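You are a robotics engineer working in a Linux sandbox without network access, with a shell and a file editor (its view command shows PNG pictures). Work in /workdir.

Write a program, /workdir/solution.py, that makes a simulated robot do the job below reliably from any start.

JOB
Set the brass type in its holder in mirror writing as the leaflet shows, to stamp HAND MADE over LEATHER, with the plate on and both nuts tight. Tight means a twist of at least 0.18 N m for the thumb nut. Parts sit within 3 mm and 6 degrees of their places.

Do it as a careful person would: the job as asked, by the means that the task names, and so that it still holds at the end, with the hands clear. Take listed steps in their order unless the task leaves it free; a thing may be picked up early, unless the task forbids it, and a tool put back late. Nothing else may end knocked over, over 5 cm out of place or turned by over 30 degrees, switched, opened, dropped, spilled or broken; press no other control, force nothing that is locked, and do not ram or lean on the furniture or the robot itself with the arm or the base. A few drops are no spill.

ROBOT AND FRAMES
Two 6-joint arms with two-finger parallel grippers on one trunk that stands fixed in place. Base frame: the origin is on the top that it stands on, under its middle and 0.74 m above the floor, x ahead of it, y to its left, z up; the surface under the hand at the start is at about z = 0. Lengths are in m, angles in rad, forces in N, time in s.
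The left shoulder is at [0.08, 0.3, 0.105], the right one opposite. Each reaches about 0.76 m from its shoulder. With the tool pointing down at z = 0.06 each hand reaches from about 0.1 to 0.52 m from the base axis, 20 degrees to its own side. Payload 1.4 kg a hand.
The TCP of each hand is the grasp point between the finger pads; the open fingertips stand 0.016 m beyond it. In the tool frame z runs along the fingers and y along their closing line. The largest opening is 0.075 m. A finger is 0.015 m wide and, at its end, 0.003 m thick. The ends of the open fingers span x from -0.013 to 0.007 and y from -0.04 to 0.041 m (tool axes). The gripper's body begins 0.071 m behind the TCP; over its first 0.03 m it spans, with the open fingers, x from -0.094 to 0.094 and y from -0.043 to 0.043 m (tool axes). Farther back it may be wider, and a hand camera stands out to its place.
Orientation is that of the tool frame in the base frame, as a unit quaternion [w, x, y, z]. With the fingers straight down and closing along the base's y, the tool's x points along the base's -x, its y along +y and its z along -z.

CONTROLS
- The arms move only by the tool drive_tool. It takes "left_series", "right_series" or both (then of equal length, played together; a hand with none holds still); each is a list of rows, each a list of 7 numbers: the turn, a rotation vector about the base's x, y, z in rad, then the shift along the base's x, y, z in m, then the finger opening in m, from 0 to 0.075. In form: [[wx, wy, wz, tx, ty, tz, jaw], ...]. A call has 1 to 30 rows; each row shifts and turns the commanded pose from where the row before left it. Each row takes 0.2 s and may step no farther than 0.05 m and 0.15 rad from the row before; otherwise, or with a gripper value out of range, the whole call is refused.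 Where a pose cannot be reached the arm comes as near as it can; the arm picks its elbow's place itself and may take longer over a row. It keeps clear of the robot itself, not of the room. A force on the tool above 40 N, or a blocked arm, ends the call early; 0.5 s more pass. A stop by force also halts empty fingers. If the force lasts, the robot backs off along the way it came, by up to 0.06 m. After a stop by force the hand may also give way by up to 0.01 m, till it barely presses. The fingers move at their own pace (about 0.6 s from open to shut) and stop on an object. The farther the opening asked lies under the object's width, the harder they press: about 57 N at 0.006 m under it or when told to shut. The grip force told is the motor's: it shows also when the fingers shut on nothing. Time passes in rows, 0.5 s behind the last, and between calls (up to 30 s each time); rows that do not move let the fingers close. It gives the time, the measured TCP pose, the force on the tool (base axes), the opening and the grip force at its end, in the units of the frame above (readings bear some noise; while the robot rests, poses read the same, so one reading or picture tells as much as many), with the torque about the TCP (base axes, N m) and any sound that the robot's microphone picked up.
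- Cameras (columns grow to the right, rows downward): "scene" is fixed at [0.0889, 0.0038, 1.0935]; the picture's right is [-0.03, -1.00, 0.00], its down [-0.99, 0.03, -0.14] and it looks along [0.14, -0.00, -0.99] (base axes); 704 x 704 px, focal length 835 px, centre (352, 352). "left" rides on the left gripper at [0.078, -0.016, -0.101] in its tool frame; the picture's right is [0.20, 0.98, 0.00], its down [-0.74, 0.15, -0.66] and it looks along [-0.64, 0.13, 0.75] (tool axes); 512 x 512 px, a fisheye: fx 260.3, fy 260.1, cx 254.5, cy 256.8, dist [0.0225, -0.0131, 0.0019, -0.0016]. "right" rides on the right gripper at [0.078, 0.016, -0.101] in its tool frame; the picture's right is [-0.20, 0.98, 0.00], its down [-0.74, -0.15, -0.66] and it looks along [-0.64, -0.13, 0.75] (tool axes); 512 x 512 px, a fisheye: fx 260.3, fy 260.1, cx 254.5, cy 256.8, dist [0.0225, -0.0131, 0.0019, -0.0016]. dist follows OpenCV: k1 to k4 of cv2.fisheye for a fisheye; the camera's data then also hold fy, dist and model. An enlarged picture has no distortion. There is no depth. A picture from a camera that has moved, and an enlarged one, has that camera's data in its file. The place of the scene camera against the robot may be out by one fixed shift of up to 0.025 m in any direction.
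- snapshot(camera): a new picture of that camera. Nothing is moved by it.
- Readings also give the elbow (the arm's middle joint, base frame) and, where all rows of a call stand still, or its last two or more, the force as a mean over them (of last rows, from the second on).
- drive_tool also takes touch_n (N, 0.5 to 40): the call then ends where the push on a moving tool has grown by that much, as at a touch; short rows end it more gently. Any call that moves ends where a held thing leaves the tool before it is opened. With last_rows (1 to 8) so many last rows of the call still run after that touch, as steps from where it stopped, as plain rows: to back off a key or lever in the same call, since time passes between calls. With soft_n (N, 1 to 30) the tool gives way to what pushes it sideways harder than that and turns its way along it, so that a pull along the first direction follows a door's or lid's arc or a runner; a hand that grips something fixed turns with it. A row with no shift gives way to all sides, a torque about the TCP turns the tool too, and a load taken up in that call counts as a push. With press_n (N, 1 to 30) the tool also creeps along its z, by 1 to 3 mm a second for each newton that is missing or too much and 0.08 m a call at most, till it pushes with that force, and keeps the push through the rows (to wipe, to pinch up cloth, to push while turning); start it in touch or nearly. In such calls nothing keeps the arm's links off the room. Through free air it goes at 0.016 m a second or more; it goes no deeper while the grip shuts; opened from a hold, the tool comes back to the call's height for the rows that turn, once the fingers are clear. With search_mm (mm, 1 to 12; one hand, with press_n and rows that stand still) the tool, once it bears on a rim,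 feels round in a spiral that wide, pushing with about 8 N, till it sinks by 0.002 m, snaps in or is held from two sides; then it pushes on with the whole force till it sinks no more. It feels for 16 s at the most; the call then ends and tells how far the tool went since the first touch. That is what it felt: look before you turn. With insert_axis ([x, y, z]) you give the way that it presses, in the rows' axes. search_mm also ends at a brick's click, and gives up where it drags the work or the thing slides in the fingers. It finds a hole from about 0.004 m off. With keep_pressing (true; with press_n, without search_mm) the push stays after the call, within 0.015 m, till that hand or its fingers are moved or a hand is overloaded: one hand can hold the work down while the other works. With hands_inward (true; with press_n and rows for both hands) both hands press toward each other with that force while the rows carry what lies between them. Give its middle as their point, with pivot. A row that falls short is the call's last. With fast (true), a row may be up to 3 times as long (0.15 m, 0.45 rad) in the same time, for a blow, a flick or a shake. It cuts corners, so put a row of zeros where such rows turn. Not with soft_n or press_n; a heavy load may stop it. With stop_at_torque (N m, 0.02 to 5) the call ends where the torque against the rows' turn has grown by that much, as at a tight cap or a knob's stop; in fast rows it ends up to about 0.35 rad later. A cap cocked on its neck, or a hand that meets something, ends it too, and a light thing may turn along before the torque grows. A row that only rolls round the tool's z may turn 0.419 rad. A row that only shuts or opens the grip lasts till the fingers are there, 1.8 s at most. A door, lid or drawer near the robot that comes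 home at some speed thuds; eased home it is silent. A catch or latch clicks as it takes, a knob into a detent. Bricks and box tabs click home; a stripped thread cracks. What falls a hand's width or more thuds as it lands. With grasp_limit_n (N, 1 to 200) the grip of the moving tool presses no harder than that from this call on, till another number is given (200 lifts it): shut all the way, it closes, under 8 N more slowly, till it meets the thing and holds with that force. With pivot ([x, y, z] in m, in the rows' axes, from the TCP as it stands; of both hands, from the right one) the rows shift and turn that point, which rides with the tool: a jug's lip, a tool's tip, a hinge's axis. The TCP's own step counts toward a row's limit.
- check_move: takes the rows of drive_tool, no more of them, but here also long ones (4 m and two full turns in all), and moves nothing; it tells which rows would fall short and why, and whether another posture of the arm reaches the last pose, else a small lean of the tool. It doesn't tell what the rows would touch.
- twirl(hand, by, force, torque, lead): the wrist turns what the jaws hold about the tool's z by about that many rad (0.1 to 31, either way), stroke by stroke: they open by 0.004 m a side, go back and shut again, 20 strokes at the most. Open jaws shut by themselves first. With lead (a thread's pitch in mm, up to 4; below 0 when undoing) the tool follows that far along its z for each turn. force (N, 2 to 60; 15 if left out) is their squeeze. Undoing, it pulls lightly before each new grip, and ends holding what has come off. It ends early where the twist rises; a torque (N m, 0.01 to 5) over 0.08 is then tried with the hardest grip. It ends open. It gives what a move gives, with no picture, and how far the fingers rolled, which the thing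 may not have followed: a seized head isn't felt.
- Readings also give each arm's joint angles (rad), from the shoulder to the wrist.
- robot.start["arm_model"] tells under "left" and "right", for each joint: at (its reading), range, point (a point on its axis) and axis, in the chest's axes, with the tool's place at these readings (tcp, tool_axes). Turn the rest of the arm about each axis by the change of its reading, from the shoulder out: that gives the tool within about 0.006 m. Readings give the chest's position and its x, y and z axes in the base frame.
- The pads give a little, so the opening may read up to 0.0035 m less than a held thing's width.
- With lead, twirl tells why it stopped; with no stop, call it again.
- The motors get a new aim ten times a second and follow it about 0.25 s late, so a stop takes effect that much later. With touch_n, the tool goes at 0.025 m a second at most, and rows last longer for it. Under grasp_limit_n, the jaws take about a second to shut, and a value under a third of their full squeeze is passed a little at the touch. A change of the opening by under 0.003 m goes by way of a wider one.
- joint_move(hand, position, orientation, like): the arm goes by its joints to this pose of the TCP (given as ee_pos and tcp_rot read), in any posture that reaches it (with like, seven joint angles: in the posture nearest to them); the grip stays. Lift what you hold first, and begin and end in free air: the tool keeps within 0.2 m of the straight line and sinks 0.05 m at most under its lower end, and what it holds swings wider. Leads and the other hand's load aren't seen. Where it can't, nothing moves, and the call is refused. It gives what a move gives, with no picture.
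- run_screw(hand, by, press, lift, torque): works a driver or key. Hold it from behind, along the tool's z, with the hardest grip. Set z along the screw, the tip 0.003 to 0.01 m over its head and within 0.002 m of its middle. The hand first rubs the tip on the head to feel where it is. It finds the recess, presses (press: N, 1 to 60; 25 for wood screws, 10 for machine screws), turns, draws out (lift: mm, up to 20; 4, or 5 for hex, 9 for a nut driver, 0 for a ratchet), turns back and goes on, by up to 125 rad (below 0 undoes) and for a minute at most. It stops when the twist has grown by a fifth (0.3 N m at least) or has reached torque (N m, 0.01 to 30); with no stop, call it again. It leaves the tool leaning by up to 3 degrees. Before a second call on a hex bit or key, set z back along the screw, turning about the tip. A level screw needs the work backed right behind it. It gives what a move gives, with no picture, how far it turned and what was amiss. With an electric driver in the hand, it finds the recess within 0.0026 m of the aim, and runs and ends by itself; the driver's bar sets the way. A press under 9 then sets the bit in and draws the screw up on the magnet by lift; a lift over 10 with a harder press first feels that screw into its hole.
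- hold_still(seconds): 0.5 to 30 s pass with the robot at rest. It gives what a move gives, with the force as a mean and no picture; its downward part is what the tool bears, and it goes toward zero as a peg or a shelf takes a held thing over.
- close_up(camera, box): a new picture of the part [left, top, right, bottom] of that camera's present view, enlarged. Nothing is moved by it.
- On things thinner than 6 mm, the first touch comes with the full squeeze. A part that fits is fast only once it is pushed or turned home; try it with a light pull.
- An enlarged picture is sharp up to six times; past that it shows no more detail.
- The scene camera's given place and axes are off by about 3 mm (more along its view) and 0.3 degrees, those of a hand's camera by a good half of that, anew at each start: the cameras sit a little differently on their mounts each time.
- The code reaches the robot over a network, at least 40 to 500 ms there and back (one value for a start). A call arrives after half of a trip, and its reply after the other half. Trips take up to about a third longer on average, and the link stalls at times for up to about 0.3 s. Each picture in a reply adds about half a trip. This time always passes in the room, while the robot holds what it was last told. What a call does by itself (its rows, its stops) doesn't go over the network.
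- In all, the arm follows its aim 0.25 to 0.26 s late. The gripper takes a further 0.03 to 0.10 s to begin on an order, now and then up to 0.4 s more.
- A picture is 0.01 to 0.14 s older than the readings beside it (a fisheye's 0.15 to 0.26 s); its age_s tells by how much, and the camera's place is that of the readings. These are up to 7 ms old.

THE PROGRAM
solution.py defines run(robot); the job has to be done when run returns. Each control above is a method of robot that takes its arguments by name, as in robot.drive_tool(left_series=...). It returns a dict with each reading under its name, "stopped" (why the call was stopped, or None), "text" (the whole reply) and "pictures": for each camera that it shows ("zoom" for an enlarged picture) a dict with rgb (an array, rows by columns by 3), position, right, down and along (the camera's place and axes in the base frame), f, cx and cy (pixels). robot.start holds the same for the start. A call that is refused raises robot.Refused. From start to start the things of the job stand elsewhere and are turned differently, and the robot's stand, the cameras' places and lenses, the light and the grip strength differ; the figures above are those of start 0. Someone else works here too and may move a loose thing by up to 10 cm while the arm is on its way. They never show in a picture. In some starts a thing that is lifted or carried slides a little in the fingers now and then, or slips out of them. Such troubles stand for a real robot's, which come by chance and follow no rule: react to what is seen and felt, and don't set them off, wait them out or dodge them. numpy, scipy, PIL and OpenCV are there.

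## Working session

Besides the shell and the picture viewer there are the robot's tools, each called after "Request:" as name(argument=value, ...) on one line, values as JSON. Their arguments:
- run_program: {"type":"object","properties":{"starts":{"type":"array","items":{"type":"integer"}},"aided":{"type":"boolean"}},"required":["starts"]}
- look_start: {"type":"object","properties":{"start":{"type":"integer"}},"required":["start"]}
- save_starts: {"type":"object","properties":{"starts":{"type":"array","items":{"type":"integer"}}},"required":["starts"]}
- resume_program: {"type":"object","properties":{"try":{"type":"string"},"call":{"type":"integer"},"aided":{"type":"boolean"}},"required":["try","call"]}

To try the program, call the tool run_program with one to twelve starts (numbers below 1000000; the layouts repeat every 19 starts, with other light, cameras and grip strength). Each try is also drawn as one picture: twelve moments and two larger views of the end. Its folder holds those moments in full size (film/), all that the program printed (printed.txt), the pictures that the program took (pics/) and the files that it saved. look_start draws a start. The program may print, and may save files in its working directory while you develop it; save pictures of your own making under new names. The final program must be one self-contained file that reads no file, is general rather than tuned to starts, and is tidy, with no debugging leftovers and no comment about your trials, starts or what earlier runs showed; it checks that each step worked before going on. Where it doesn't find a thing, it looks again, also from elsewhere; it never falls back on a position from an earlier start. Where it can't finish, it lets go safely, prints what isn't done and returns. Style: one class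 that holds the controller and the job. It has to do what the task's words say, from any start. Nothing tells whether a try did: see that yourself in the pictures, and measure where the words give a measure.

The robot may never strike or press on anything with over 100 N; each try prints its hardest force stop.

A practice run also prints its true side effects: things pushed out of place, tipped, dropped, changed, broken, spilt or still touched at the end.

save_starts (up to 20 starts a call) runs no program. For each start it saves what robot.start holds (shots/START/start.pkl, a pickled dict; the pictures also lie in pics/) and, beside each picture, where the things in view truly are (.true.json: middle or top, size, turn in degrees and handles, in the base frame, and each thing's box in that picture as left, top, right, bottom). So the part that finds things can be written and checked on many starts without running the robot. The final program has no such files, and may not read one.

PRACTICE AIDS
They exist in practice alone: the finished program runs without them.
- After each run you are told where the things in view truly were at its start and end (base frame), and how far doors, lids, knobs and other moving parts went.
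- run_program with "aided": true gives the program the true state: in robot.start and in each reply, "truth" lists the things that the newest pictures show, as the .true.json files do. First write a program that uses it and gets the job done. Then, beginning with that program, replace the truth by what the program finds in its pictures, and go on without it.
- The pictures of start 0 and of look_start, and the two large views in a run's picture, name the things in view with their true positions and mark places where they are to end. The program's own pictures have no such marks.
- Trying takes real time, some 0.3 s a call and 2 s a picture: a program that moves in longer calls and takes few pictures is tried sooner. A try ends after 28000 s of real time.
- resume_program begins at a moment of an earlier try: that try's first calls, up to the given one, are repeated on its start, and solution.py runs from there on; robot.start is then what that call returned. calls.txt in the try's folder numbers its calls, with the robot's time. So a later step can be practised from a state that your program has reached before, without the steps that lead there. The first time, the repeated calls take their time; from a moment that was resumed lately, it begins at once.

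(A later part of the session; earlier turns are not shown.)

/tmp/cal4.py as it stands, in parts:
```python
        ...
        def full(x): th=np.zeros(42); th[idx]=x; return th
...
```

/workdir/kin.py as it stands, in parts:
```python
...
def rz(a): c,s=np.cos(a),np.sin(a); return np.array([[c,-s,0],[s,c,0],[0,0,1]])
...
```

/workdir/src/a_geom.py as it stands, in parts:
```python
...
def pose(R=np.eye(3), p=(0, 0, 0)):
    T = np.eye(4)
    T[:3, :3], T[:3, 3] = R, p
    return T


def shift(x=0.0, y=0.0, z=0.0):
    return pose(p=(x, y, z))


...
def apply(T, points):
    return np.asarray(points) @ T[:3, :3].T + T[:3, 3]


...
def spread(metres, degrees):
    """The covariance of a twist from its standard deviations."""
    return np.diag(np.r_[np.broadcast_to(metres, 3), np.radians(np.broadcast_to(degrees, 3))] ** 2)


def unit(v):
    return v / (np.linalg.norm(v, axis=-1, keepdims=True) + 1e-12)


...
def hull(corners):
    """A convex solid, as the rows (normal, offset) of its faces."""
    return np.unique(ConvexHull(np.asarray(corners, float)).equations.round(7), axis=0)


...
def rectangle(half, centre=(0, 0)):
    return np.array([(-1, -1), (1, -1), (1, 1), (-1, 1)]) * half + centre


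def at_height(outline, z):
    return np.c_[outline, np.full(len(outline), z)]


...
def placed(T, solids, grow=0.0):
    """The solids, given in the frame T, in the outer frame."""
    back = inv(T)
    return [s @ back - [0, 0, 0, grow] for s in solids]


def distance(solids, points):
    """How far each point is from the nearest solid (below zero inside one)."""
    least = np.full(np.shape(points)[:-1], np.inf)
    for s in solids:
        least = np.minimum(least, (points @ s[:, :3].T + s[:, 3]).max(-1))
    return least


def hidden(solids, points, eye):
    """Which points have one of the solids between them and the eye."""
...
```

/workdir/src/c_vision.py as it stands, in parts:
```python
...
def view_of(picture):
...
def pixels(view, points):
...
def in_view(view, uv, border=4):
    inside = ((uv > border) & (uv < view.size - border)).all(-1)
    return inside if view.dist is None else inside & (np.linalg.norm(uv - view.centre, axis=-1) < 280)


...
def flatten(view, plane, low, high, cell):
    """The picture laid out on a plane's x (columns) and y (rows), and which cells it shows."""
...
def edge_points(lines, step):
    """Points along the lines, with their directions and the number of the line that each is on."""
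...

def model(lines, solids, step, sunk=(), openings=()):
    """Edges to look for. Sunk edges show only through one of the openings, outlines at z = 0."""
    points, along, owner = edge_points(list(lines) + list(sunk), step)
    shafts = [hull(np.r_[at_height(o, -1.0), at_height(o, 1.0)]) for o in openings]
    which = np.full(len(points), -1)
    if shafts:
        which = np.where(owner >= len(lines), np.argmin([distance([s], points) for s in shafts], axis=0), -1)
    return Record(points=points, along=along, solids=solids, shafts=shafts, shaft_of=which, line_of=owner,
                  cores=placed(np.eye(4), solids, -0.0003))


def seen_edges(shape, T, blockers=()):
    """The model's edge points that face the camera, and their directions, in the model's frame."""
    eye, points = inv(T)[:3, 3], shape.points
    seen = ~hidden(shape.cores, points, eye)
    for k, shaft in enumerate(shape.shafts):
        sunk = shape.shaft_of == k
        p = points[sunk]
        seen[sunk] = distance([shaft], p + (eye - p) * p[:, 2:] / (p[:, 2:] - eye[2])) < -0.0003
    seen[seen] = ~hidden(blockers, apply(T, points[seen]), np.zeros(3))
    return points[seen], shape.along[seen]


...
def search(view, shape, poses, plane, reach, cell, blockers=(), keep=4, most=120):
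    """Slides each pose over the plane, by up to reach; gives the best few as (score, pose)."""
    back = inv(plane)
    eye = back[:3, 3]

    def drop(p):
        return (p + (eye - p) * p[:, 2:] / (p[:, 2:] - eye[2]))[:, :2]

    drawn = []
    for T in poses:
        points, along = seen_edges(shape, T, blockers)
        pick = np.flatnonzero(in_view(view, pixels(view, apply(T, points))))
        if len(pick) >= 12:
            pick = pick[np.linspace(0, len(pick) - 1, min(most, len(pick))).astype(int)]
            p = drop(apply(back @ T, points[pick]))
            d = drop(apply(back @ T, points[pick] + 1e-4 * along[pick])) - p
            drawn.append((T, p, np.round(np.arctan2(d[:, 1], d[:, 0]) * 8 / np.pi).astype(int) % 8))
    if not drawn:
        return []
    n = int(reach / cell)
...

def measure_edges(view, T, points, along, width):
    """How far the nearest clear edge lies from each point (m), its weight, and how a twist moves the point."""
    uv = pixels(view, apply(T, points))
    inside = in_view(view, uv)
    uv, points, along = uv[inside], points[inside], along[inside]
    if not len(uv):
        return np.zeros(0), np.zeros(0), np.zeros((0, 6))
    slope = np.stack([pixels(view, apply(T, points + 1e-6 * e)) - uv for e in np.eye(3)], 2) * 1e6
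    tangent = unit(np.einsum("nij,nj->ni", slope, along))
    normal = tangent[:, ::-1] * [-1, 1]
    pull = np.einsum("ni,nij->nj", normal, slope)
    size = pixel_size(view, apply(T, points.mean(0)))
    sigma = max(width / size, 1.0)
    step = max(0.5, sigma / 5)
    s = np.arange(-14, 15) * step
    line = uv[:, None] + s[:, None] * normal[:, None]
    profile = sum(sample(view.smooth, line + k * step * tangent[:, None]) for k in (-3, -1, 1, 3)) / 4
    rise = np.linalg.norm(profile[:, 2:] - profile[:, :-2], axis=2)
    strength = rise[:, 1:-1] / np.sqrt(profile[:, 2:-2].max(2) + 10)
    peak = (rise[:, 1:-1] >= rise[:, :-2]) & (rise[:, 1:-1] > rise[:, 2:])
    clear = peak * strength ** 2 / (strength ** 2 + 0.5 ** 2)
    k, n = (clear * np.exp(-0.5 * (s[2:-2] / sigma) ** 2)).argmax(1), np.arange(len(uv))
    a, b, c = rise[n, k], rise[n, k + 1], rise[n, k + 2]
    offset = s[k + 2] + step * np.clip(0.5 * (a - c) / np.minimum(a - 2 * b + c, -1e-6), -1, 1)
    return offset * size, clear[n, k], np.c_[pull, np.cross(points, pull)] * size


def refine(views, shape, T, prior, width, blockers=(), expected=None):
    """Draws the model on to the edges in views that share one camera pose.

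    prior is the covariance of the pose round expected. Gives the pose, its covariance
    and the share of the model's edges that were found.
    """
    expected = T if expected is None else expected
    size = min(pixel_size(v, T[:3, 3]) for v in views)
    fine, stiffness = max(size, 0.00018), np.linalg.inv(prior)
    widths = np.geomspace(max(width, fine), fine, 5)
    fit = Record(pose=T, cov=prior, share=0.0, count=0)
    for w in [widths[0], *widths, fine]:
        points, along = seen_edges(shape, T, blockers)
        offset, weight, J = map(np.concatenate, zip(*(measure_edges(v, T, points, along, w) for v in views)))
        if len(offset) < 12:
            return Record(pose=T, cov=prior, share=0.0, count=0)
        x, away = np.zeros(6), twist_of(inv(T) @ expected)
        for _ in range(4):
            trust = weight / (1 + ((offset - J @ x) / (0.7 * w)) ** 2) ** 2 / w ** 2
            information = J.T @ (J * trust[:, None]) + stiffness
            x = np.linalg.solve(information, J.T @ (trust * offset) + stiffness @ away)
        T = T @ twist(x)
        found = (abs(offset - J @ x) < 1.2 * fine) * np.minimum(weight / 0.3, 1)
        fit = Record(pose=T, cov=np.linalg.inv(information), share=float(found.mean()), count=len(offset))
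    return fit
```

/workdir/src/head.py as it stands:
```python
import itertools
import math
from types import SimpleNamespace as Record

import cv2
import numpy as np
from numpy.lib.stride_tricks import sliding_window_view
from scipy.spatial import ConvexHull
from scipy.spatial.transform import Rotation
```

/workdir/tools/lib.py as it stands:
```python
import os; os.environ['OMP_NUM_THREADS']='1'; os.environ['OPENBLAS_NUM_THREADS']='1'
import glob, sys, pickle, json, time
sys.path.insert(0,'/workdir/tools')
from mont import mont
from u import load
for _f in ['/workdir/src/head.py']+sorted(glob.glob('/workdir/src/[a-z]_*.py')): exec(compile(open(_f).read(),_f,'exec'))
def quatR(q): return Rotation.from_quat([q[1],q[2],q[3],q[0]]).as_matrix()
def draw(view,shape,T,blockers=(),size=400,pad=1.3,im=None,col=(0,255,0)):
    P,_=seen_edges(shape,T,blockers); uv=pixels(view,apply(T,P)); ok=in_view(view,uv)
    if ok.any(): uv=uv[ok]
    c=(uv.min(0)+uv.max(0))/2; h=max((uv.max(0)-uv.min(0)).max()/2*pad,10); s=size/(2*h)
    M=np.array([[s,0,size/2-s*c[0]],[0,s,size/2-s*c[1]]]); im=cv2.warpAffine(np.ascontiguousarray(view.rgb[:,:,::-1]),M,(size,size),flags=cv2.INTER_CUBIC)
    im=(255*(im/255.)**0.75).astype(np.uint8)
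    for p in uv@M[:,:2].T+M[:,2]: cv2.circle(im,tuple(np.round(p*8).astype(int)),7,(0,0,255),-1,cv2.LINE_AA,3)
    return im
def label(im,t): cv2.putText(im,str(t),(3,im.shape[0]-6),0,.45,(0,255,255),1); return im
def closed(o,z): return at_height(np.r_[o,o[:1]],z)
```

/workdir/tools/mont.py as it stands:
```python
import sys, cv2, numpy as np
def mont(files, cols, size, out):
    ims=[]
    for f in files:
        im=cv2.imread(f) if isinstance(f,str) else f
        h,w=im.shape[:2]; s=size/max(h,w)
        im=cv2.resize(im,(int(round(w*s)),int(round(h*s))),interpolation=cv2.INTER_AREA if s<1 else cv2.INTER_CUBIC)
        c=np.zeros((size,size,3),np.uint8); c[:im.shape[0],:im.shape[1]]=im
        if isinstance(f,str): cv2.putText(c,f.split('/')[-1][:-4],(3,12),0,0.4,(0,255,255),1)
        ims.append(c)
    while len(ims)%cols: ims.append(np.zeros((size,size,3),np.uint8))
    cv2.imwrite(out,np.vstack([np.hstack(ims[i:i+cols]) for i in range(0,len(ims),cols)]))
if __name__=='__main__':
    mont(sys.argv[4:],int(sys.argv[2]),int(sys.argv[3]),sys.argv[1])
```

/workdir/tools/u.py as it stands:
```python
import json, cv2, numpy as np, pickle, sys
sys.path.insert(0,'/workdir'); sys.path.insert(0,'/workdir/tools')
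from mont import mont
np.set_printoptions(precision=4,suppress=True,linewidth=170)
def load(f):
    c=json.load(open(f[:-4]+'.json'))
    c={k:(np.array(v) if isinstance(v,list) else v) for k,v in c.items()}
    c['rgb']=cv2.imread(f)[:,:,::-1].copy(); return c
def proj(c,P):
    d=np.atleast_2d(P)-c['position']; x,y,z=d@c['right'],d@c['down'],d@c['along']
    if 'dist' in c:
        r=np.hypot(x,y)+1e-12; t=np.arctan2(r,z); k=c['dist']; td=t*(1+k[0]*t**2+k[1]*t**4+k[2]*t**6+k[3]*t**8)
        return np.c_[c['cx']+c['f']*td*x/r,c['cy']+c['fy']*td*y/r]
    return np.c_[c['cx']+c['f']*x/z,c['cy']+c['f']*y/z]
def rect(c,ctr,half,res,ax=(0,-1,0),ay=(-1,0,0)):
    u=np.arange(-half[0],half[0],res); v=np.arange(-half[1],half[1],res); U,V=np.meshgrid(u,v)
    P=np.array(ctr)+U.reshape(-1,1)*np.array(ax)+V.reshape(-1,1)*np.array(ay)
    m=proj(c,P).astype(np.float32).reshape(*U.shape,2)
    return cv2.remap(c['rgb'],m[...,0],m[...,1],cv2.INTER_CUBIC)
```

Request:
run_program(starts=[6,9], aided=true)

```text
start 6: the program ran to its end; ended at 206 s after 136 calls; force stops 0; side effects: none; picture: runs/006_start6/film.png
truly, at the start (base frame, m): type holder middle [0.255, 0.005, 0.027], turned -90.0 degrees; letter a type middle [0.475, -0.229, 0.008], turned -86.0 degrees; letter n type middle [0.32, 0.02, 0.025], turned 36.0 degrees; letter d type middle [0.324, 0.262, 0.025], turned -48.0 degrees; letter m type middle [0.191, 0.219, 0.025], turned -164.0 degrees; letter a type middle [0.325, 0.338, 0.025], turned 108.0 degrees; letter d type middle [0.135, 0.013, 0.013], turned -173.0 degrees; letter e type middle [0.199, -0.052, 0.025], turned 162.0 degrees; diamond type middle [0.487, 0.244, 0.013], turned 107.0 degrees; letter l type middle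 [0.318, 0.076, 0.025], turned 37.0 degrees; letter e type middle [0.204, -0.228, 0.025], turned -95.0 degrees; letter a type middle [0.4, -0.289, 0.025], turned 25.0 degrees; letter t type middle [0.201, -0.27, 0.025], turned -50.0 degrees; letter h type middle [0.454, -0.139, 0.013], turned 102.0 degrees; letter e type middle [0.354, -0.227, 0.025], turned 25.0 degrees; letter r type middle [0.134, 0.199, 0.013], turned 116.0 degrees
truly, at the end (base frame, m): type holder middle [0.255, 0.005, 0.027], turned -90.0 degrees; letter a type middle [0.475, -0.229, 0.008], turned -86.0 degrees; letter n type middle [0.32, 0.02, 0.025], turned 36.0 degrees; letter d type middle [0.324, 0.262, 0.025], turned -48.0 degrees; letter m type middle [0.191, 0.219, 0.025], turned -164.0 degrees; letter a type middle [0.325, 0.338, 0.025], turned 108.0 degrees; letter d type middle [0.135, 0.013, 0.013], turned -173.0 degrees; letter e type middle [0.199, -0.052, 0.025], turned 162.0 degrees; diamond type middle [0.487, 0.244, 0.013], turned 107.0 degrees; letter l type middle [0.318, 0.076, 0.025], turned 37.0 degrees; letter a type middle [0.4, -0.289, 0.025], turned 25.0 degrees; letter t type middle [0.201, -0.27, 0.025], turned -50.0 degrees; letter h type middle [0.454, -0.139, 0.013], turned 102.0 degrees; letter e type middle [0.354, -0.227, 0.025], turned 25.0 degrees; letter r type middle [0.134, 0.199, 0.013], turned 116.0 degrees; diamond type middle [0.197, 0.354, 0.025], turned 23.0 degrees

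start 9: the program ran to its end; ended at 185 s after 136 calls; force stops 0; side effects: none; picture: runs/006_start9/film.png
truly, at the start (base frame, m): type holder middle [0.305, -0.045, 0.027], turned -90.0 degrees; letter h type middle [0.214, -0.075, 0.013], turned -149.0 degrees; letter a type middle [0.297, -0.368, 0.025], turned -147.0 degrees; letter n type middle [0.205, 0.027, 0.013], turned 47.0 degrees; letter d type middle [0.377, -0.059, 0.025], turned 56.0 degrees; letter m type middle [0.218, -0.164, 0.013], turned 134.0 degrees; letter a type middle [0.28, 0.143, 0.025], turned 73.0 degrees; letter d type middle [0.404, 0.289, 0.025], turned 158.0 degrees; letter e type middle [0.196, 0.247, 0.009], turned 73.0 degrees; diamond type middle [0.245, 0.093, 0.025], turned 20.0 degrees; letter l type middle [0.372, -0.167, 0.025], turned 102.0 degrees; letter e type middle [0.389, -0.353, 0.025], turned 154.0 degrees; letter a type middle [0.373, -0.125, 0.025], turned 155.0 degrees; letter t type middle [0.294, -0.271, 0.025], turned 144.0 degrees; letter h type middle [0.324, -0.33, 0.025], turned -78.0 degrees; letter e type middle [0.511, -0.084, 0.013], turned 9.0 degrees
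truly, at the end (base frame, m): type holder middle [0.305, -0.045, 0.027], turned -90.0 degrees; letter h type middle [0.214, -0.075, 0.013], turned -149.0 degrees; letter a type middle [0.297, -0.368, 0.025], turned -147.0 degrees; letter n type middle [0.205, 0.027, 0.013], turned 47.0 degrees; letter d type middle [0.377, -0.059, 0.025], turned 56.0 degrees; letter m type middle [0.218, -0.164, 0.013], turned 134.0 degrees; letter a type middle [0.28, 0.143, 0.025], turned 73.0 degrees; letter d type middle [0.404, 0.289, 0.025], turned 158.0 degrees; letter e type middle [0.196, 0.247, 0.009], turned 73.0 degrees; diamond type middle [0.245, 0.093, 0.025], turned 20.0 degrees; letter l type middle [0.372, -0.167, 0.025], turned 102.0 degrees; letter e type middle [0.389, -0.353, 0.025], turned 154.0 degrees; letter a type middle [0.373, -0.125, 0.025], turned 155.0 degrees; letter e type middle [0.511, -0.084, 0.013], turned 9.0 degrees; letter r type middle [0.516, 0.224, 0.013], turned -85.0 degrees; diamond type middle [0.266, 0.196, 0.025], turned -180.0 degrees
```

```bash
cd /workdir; python3 - <<'EOF'
import re
s=open('src/c_vision.py').read()
s=s.replace('''def model(lines, solids, step, sunk=(), openings=()):
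    """Edges to look for. Sunk edges show only through one of the openings, outlines at z = 0."""
    points, along, owner = edge_points(list(lines) + list(sunk), step)
    shafts = [hull(np.r_[at_height(o, -1.0), at_height(o, 1.0)]) for o in openings]
    which = np.full(len(points), -1)
    if shafts:
        which = np.where(owner >= len(lines), np.argmin([distance([s], points) for s in shafts], axis=0), -1)
    return Record(points=points, along=along, solids=solids, shafts=shafts, shaft_of=which, line_of=owner,
                  cores=placed(np.eye(4), solids, -0.0003))


def seen_edges(shape, T, blockers=()):
    """The model's edge points that face the camera, and their directions, in the model's frame."""
    eye, points = inv(T)[:3, 3], shape.points
    seen = ~hidden(shape.cores, points, eye)
''','''def model(solids, step, sharp, rounded=(), sunk=(), openings=()):
    """The edges of a part. Sunk edges show only through one of the openings, outlines at z = 0."""
    points, along, owner = edge_points([*sharp, *rounded, *sunk], step)
    kind = np.searchsorted(np.cumsum([len(sharp), len(rounded)]), owner, "right")
    shafts = [hull(np.r_[at_height(o, -1.0), at_height(o, 1.0)]) for o in openings]
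    nearest = np.argmin([distance([s], points) for s in shafts], axis=0) if shafts else 0
    return Record(points=points, along=along, solids=solids, cores=placed(np.eye(4), solids, -0.0003),
                  rounded=kind == 1, shafts=shafts, shaft_of=np.where(kind == 2, nearest, -1))


def seen_edges(shape, T, blockers=()):
    """The model's edge points in sight, their directions, and how exactly each can be placed."""
    eye, points = inv(T)[:3, 3], shape.points
    seen = ~hidden(shape.cores, points, eye)
''')
s=s.replace('''    return points[seen], shape.along[seen]
''','''    vague = shape.rounded[seen]
    if vague.any():     # a rounded edge is exact only as part of the outline
        vague &= hidden(shape.cores, points[seen], 2 * points.mean(0) - eye) if False else behind(shape, points[seen], eye)
    return points[seen], shape.along[seen], np.where(vague, 0.1, 1.0)
''').replace('''        vague &= hidden(shape.cores, points[seen], 2 * points.mean(0) - eye) if False else behind(shape, points[seen], eye)''','''        vague &= hidden(shape.cores, 2 * points[seen] - eye, eye)''')
s=s.replace("points, along = seen_edges(shape, T, blockers)\n        pick","points, along, _ = seen_edges(shape, T, blockers)\n        pick")
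s=s.replace('''def measure_edges(view, T, points, along, width):
    """How far the nearest clear edge lies from each point (m), its weight, and how a twist moves the point."""''','''def measure_edges(view, T, points, along, exact, width):
    """For each point: how far off the nearest edge lies (m), how clear and exact it is, and how a twist moves it."""''')
s=s.replace("return np.zeros(0), np.zeros(0), np.zeros((0, 6))","return np.zeros(0), np.zeros(0), np.zeros(0), np.zeros((0, 6))")
s=s.replace("return offset * size, clear[n, k], np.c_","return offset * size, clear[n, k], exact[inside], np.c_")
s=s.replace('''        points, along = seen_edges(shape, T, blockers)
        offset, weight, J = map(np.concatenate, zip(*(measure_edges(v, T, points, along, w) for v in views)))''','''        edges = seen_edges(shape, T, blockers)
        offset, clear, exact, J = map(np.concatenate, zip(*(measure_edges(v, T, *edges, w) for v in views)))''')
s=s.replace("trust = weight / (1","trust = clear * (exact if w < 0.0005 else 1) / (1").replace("np.minimum(weight / 0.3, 1)","np.minimum(clear / 0.3, 1)")
s=s.replace("found = (abs(offset - J @ x) < 1.2 * fine)","found = (abs(offset - J @ x) < 1.2 * fine + 0.0003 * (1 - exact))")
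open('src/c_vision.py','w').write(s)
EOF
sed -i 's/P,_=seen_edges/P,_,_=seen_edges/' tools/lib.py
cat > /tmp/p2.py <<'EOF'
import sys; sys.path.insert(0,'/workdir/tools')
from lib import *
def sides(half,z,trim=0.0008):
    r=at_height(rectangle(half),z); return [np.array([a+unit(b-a)*trim,b-unit(b-a)*trim]) for a,b in zip(r,np.roll(r,-1,0))]
def posts(half,z): return [np.array([[*c,z[0]+.0008],[*c,z[1]-.0008]]) for c in rectangle(half)]
D0=dict(fx=7.8,fy=9.8,bx=7.7,by=7.7,z0=-12.3,z1=-5.7,z2=10.8,dx=7.2,dy=7.2,z3=11)
def plines(D):
    d=Record(**{k:v/1000 for k,v in D.items()}); f=(d.fx,d.fy); b=(d.bx,d.by)
    return sides((d.dx,d.dy),d.z3), sides(f,d.z0)+sides(f,d.z1)[0::2]+posts(f,(d.z0,d.z1))+posts(b,(d.z1,d.z2))+sides(b,d.z2)+sides(b,d.z1)[0::2], [box((-d.fx,d.fx),(-d.fy,d.fy),(d.z0,d.z1)),box((-d.bx,d.bx),(-d.by,d.by),(d.z0,d.z2))]
def piece(D,step=.001):
    a,b,c=plines(D); return model(c,step,a,b)
def tune(mk,D,free,data,blk=lambda i:()):
    S=mk(D); H=np.zeros((len(free),)*2); g=np.zeros(len(free)); dP=[]
    for k in free:
        S2=mk({**D,k:D[k]+1e-4}); dP.append((S2.points-S.points)*1e4)
    dP=np.array(dP); sh=[]
    for i,d in enumerate(data):
        f=refine([d.v],S,d.T,spread(.005,5),.0005,blk(i)); d.T=f.pose; sh.append(f.share); d.share=f.share
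        P,A,E=seen_edges(S,d.T,blk(i)); ok=in_view(d.v,pixels(d.v,apply(d.T,P))); P,A,E=P[ok],A[ok],E[ok]
        idx=[np.flatnonzero((S.points==p).all(1))[0] for p in P]
        off,cl,ex,J=measure_edges(d.v,d.T,P,A,E,.0003); w=cl*ex/(1+(off/.0002)**2)**2
        K=np.einsum('knj,nj->nk',dP[:,idx],J[:,:3]); Hi=np.linalg.inv(J.T@(J*w[:,None])+1e-9*np.eye(6)); B=K.T@(J*w[:,None])
        H+=K.T@(K*w[:,None])-B@Hi@B.T; g+=K.T@(w*off)-B@Hi@(J.T@(w*off))
    x=np.linalg.solve(H+1e-7*np.eye(len(free)),g); print(round(np.mean(sh),3),{k:round(float(D[k]+v),2) for k,v in zip(free,x)})
    return {**D,**{k:D[k]+v for k,v in zip(free,x)}}
if __name__=='__main__':
    S=piece(D0); data=[]
    for st in (6,9):
      for e in pickle.load(open(f'runs/006_start{st}/log.pkl','rb')):
        if e['name'] in('plate','holder'): continue
        v=view_of(e['pic']); C=inv(v.read); P=e['P']
        poses=[C@pose(rz(np.radians(a+e['yaw'])),P+[0,0,dz]) for a in (np.arange(-12,13,4) if len(e['name'])>1 else np.arange(-40,41,4)) for dz in (-.008,0,.008)]
        r=search(v,S,poses,C@pose(p=P),.025,.0004)
        f=max([refine([v],S,T,spread(.005,5),.0008) for _,T in r],key=lambda f:f.share)
        if f.share>.7: data.append(Record(v=v,T=f.pose,name=e['name'].split()[-2 if ' ' in e['name'] else 0],pic=e['pic']))
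    print(len(data),sorted(d.name for d in data)); D=D0
    for it in range(6): D=tune(piece,D,[k for k in D if k not in('fy','z0')],data)
    pickle.dump([(d.pic,d.T,d.name) for d in data],open('/tmp/p2.pkl','wb')); print(np.round(sorted(d.share for d in data),2))
    ims=[]
    for n in sorted({d.name for d in data}):
        for z in (.0125,):
            F=[flatten(d.v,d.T@shift(z=z),(-.008,-.008),(.008,.008),.00005)[0][::-1,:,::-1] for d in data if d.name==n]
            ims.append(label(np.mean([f/np.percentile(f,95)*220 for f in F],0).clip(0,255).astype(np.uint8),f'{n} {len(F)}'))
    mont(ims,5,320,'/tmp/a.png')
EOF
python3 /tmp/p2.py
```

```text
64 ['a', 'a', 'a', 'a', 'a', 'a', 'a', 'a', 'a', 'a', 'b', 'b', 'b', 'b', 'd', 'd', 'd', 'd', 'd', 'd', 'd', 'd', 'diamond', 'diamond', 'e', 'e', 'e', 'e', 'e', 'e', 'e', 'e', 'f', 'f', 'f', 'f', 'h', 'h', 'h', 'h', 'h', 'h', 'k', 'k', 'k', 'k', 'l', 'l', 'l', 'l', 'm', 'm', 'm', 'm', 'n', 'n', 'n', 'n', 'r', 'r', 't', 't', 't', 't']
0.934 {'fx': 7.77, 'bx': 7.72, 'by': 7.73, 'z1': -5.5, 'z2': 10.94, 'dx': 7.22, 'dy': 7.23, 'z3': 11.14}
0.946 {'fx': 7.75, 'bx': 7.74, 'by': 7.76, 'z1': -5.35, 'z2': 11.09, 'dx': 7.24, 'dy': 7.24, 'z3': 11.28}
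0.952 {'fx': 7.74, 'bx': 7.75, 'by': 7.78, 'z1': -5.23, 'z2': 11.19, 'dx': 7.26, 'dy': 7.26, 'z3': 11.38}
0.955 {'fx': 7.73, 'bx': 7.77, 'by': 7.79, 'z1': -5.16, 'z2': 11.26, 'dx': 7.27, 'dy': 7.27, 'z3': 11.45}
0.954 {'fx': 7.73, 'bx': 7.78, 'by': 7.81, 'z1': -5.09, 'z2': 11.33, 'dx': 7.27, 'dy': 7.28, 'z3': 11.52}
0.956 {'fx': 7.73, 'bx': 7.79, 'by': 7.83, 'z1': -5.03, 'z2': 11.41, 'dx': 7.27, 'dy': 7.28, 'z3': 11.6}
[0.76 0.82 0.84 0.85 0.87 0.89 0.9  0.91 0.91 0.92 0.93 0.93 0.93 0.93 0.94 0.94 0.94 0.94 0.95 0.96 0.96 0.96 0.96 0.97 0.97 0.97 0.97 0.97 0.97 0.97 0.97 0.97 0.97
 0.97 0.97 0.97 0.97 0.98 0.98 0.98 0.98 0.98 0.98 0.98 0.98 0.98 0.98 0.98 0.98 0.99 0.99 0.99 0.99 0.99 0.99 0.99 0.99 0.99 0.99 0.99 1.   1.   1.   1.  ]
```

View /tmp/a.png

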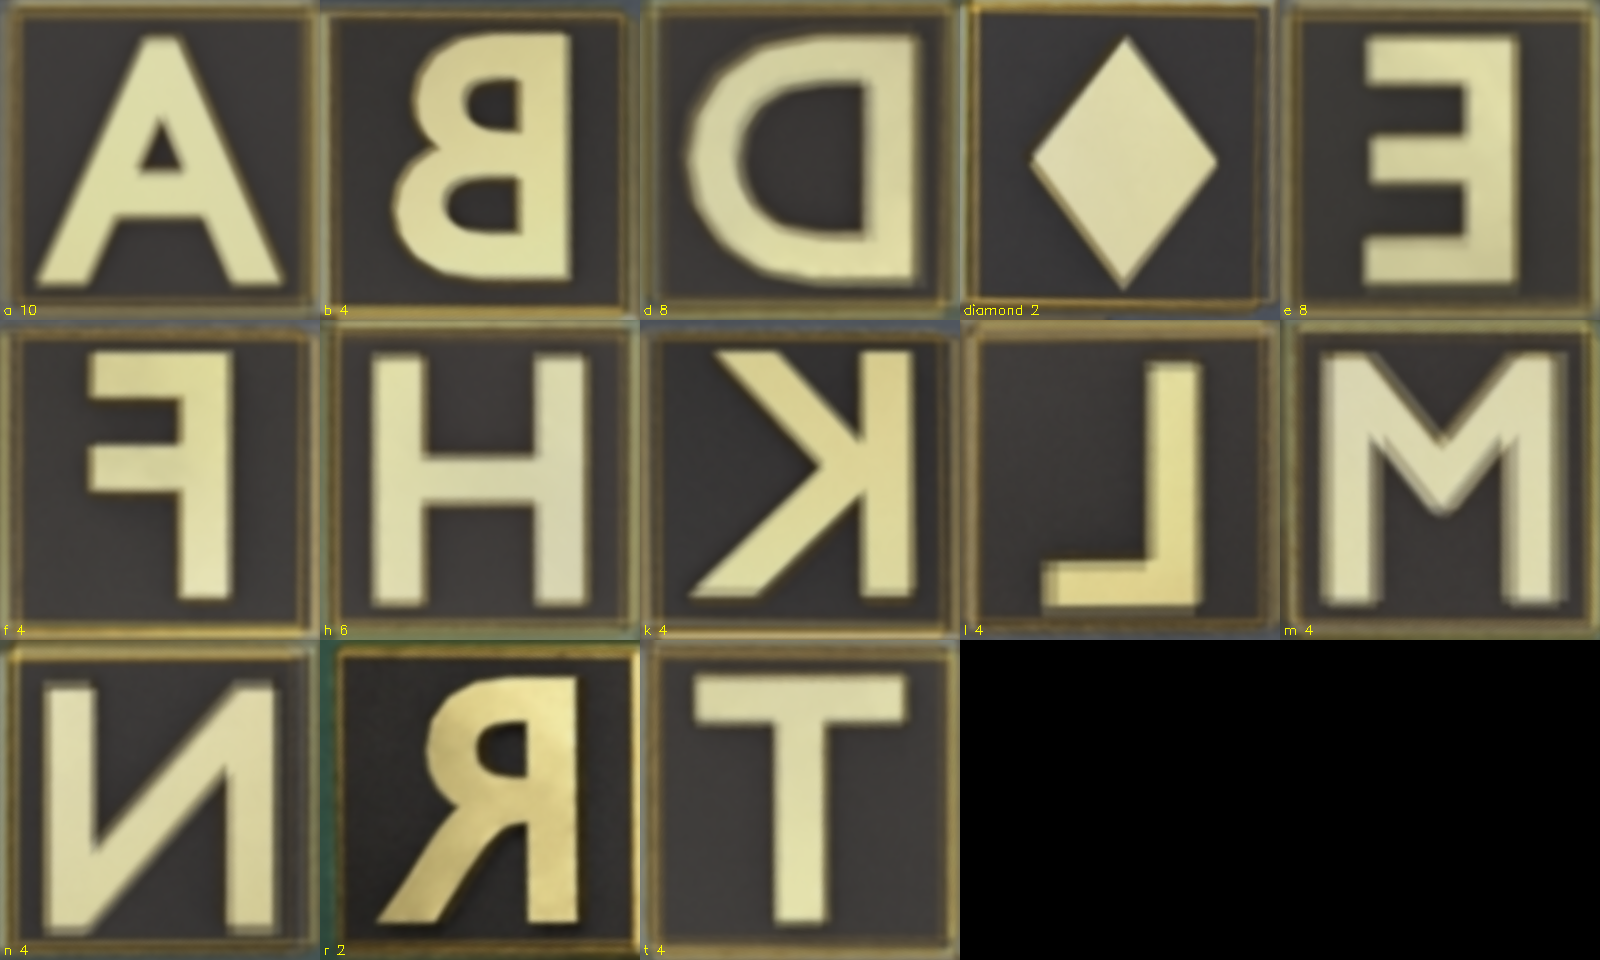

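```bash
cd /workdir; ls; ls src tools runs; wc -l src/*.py tools/*.py kin.py base_dev.py
```

```text
base_dev.py
e1.py
e2.py
e3.py
kin.py
pics
runs
shots
solution.py
src
start0
tools
trk.py
truth_all.txt
runs:
002_start0
003_start7
004_start0
004_start2
004_start6
004_start9
005_start0
006_start6
006_start9

src:
a_geom.py
c_vision.py
head.py

tools:
lib.py
mont.py
u.py
  139 src/a_geom.py
  190 src/c_vision.py
   11 src/head.py
   17 tools/lib.py
   14 tools/mont.py
   19 tools/u.py
   37 kin.py
   31 base_dev.py
  458 total
```

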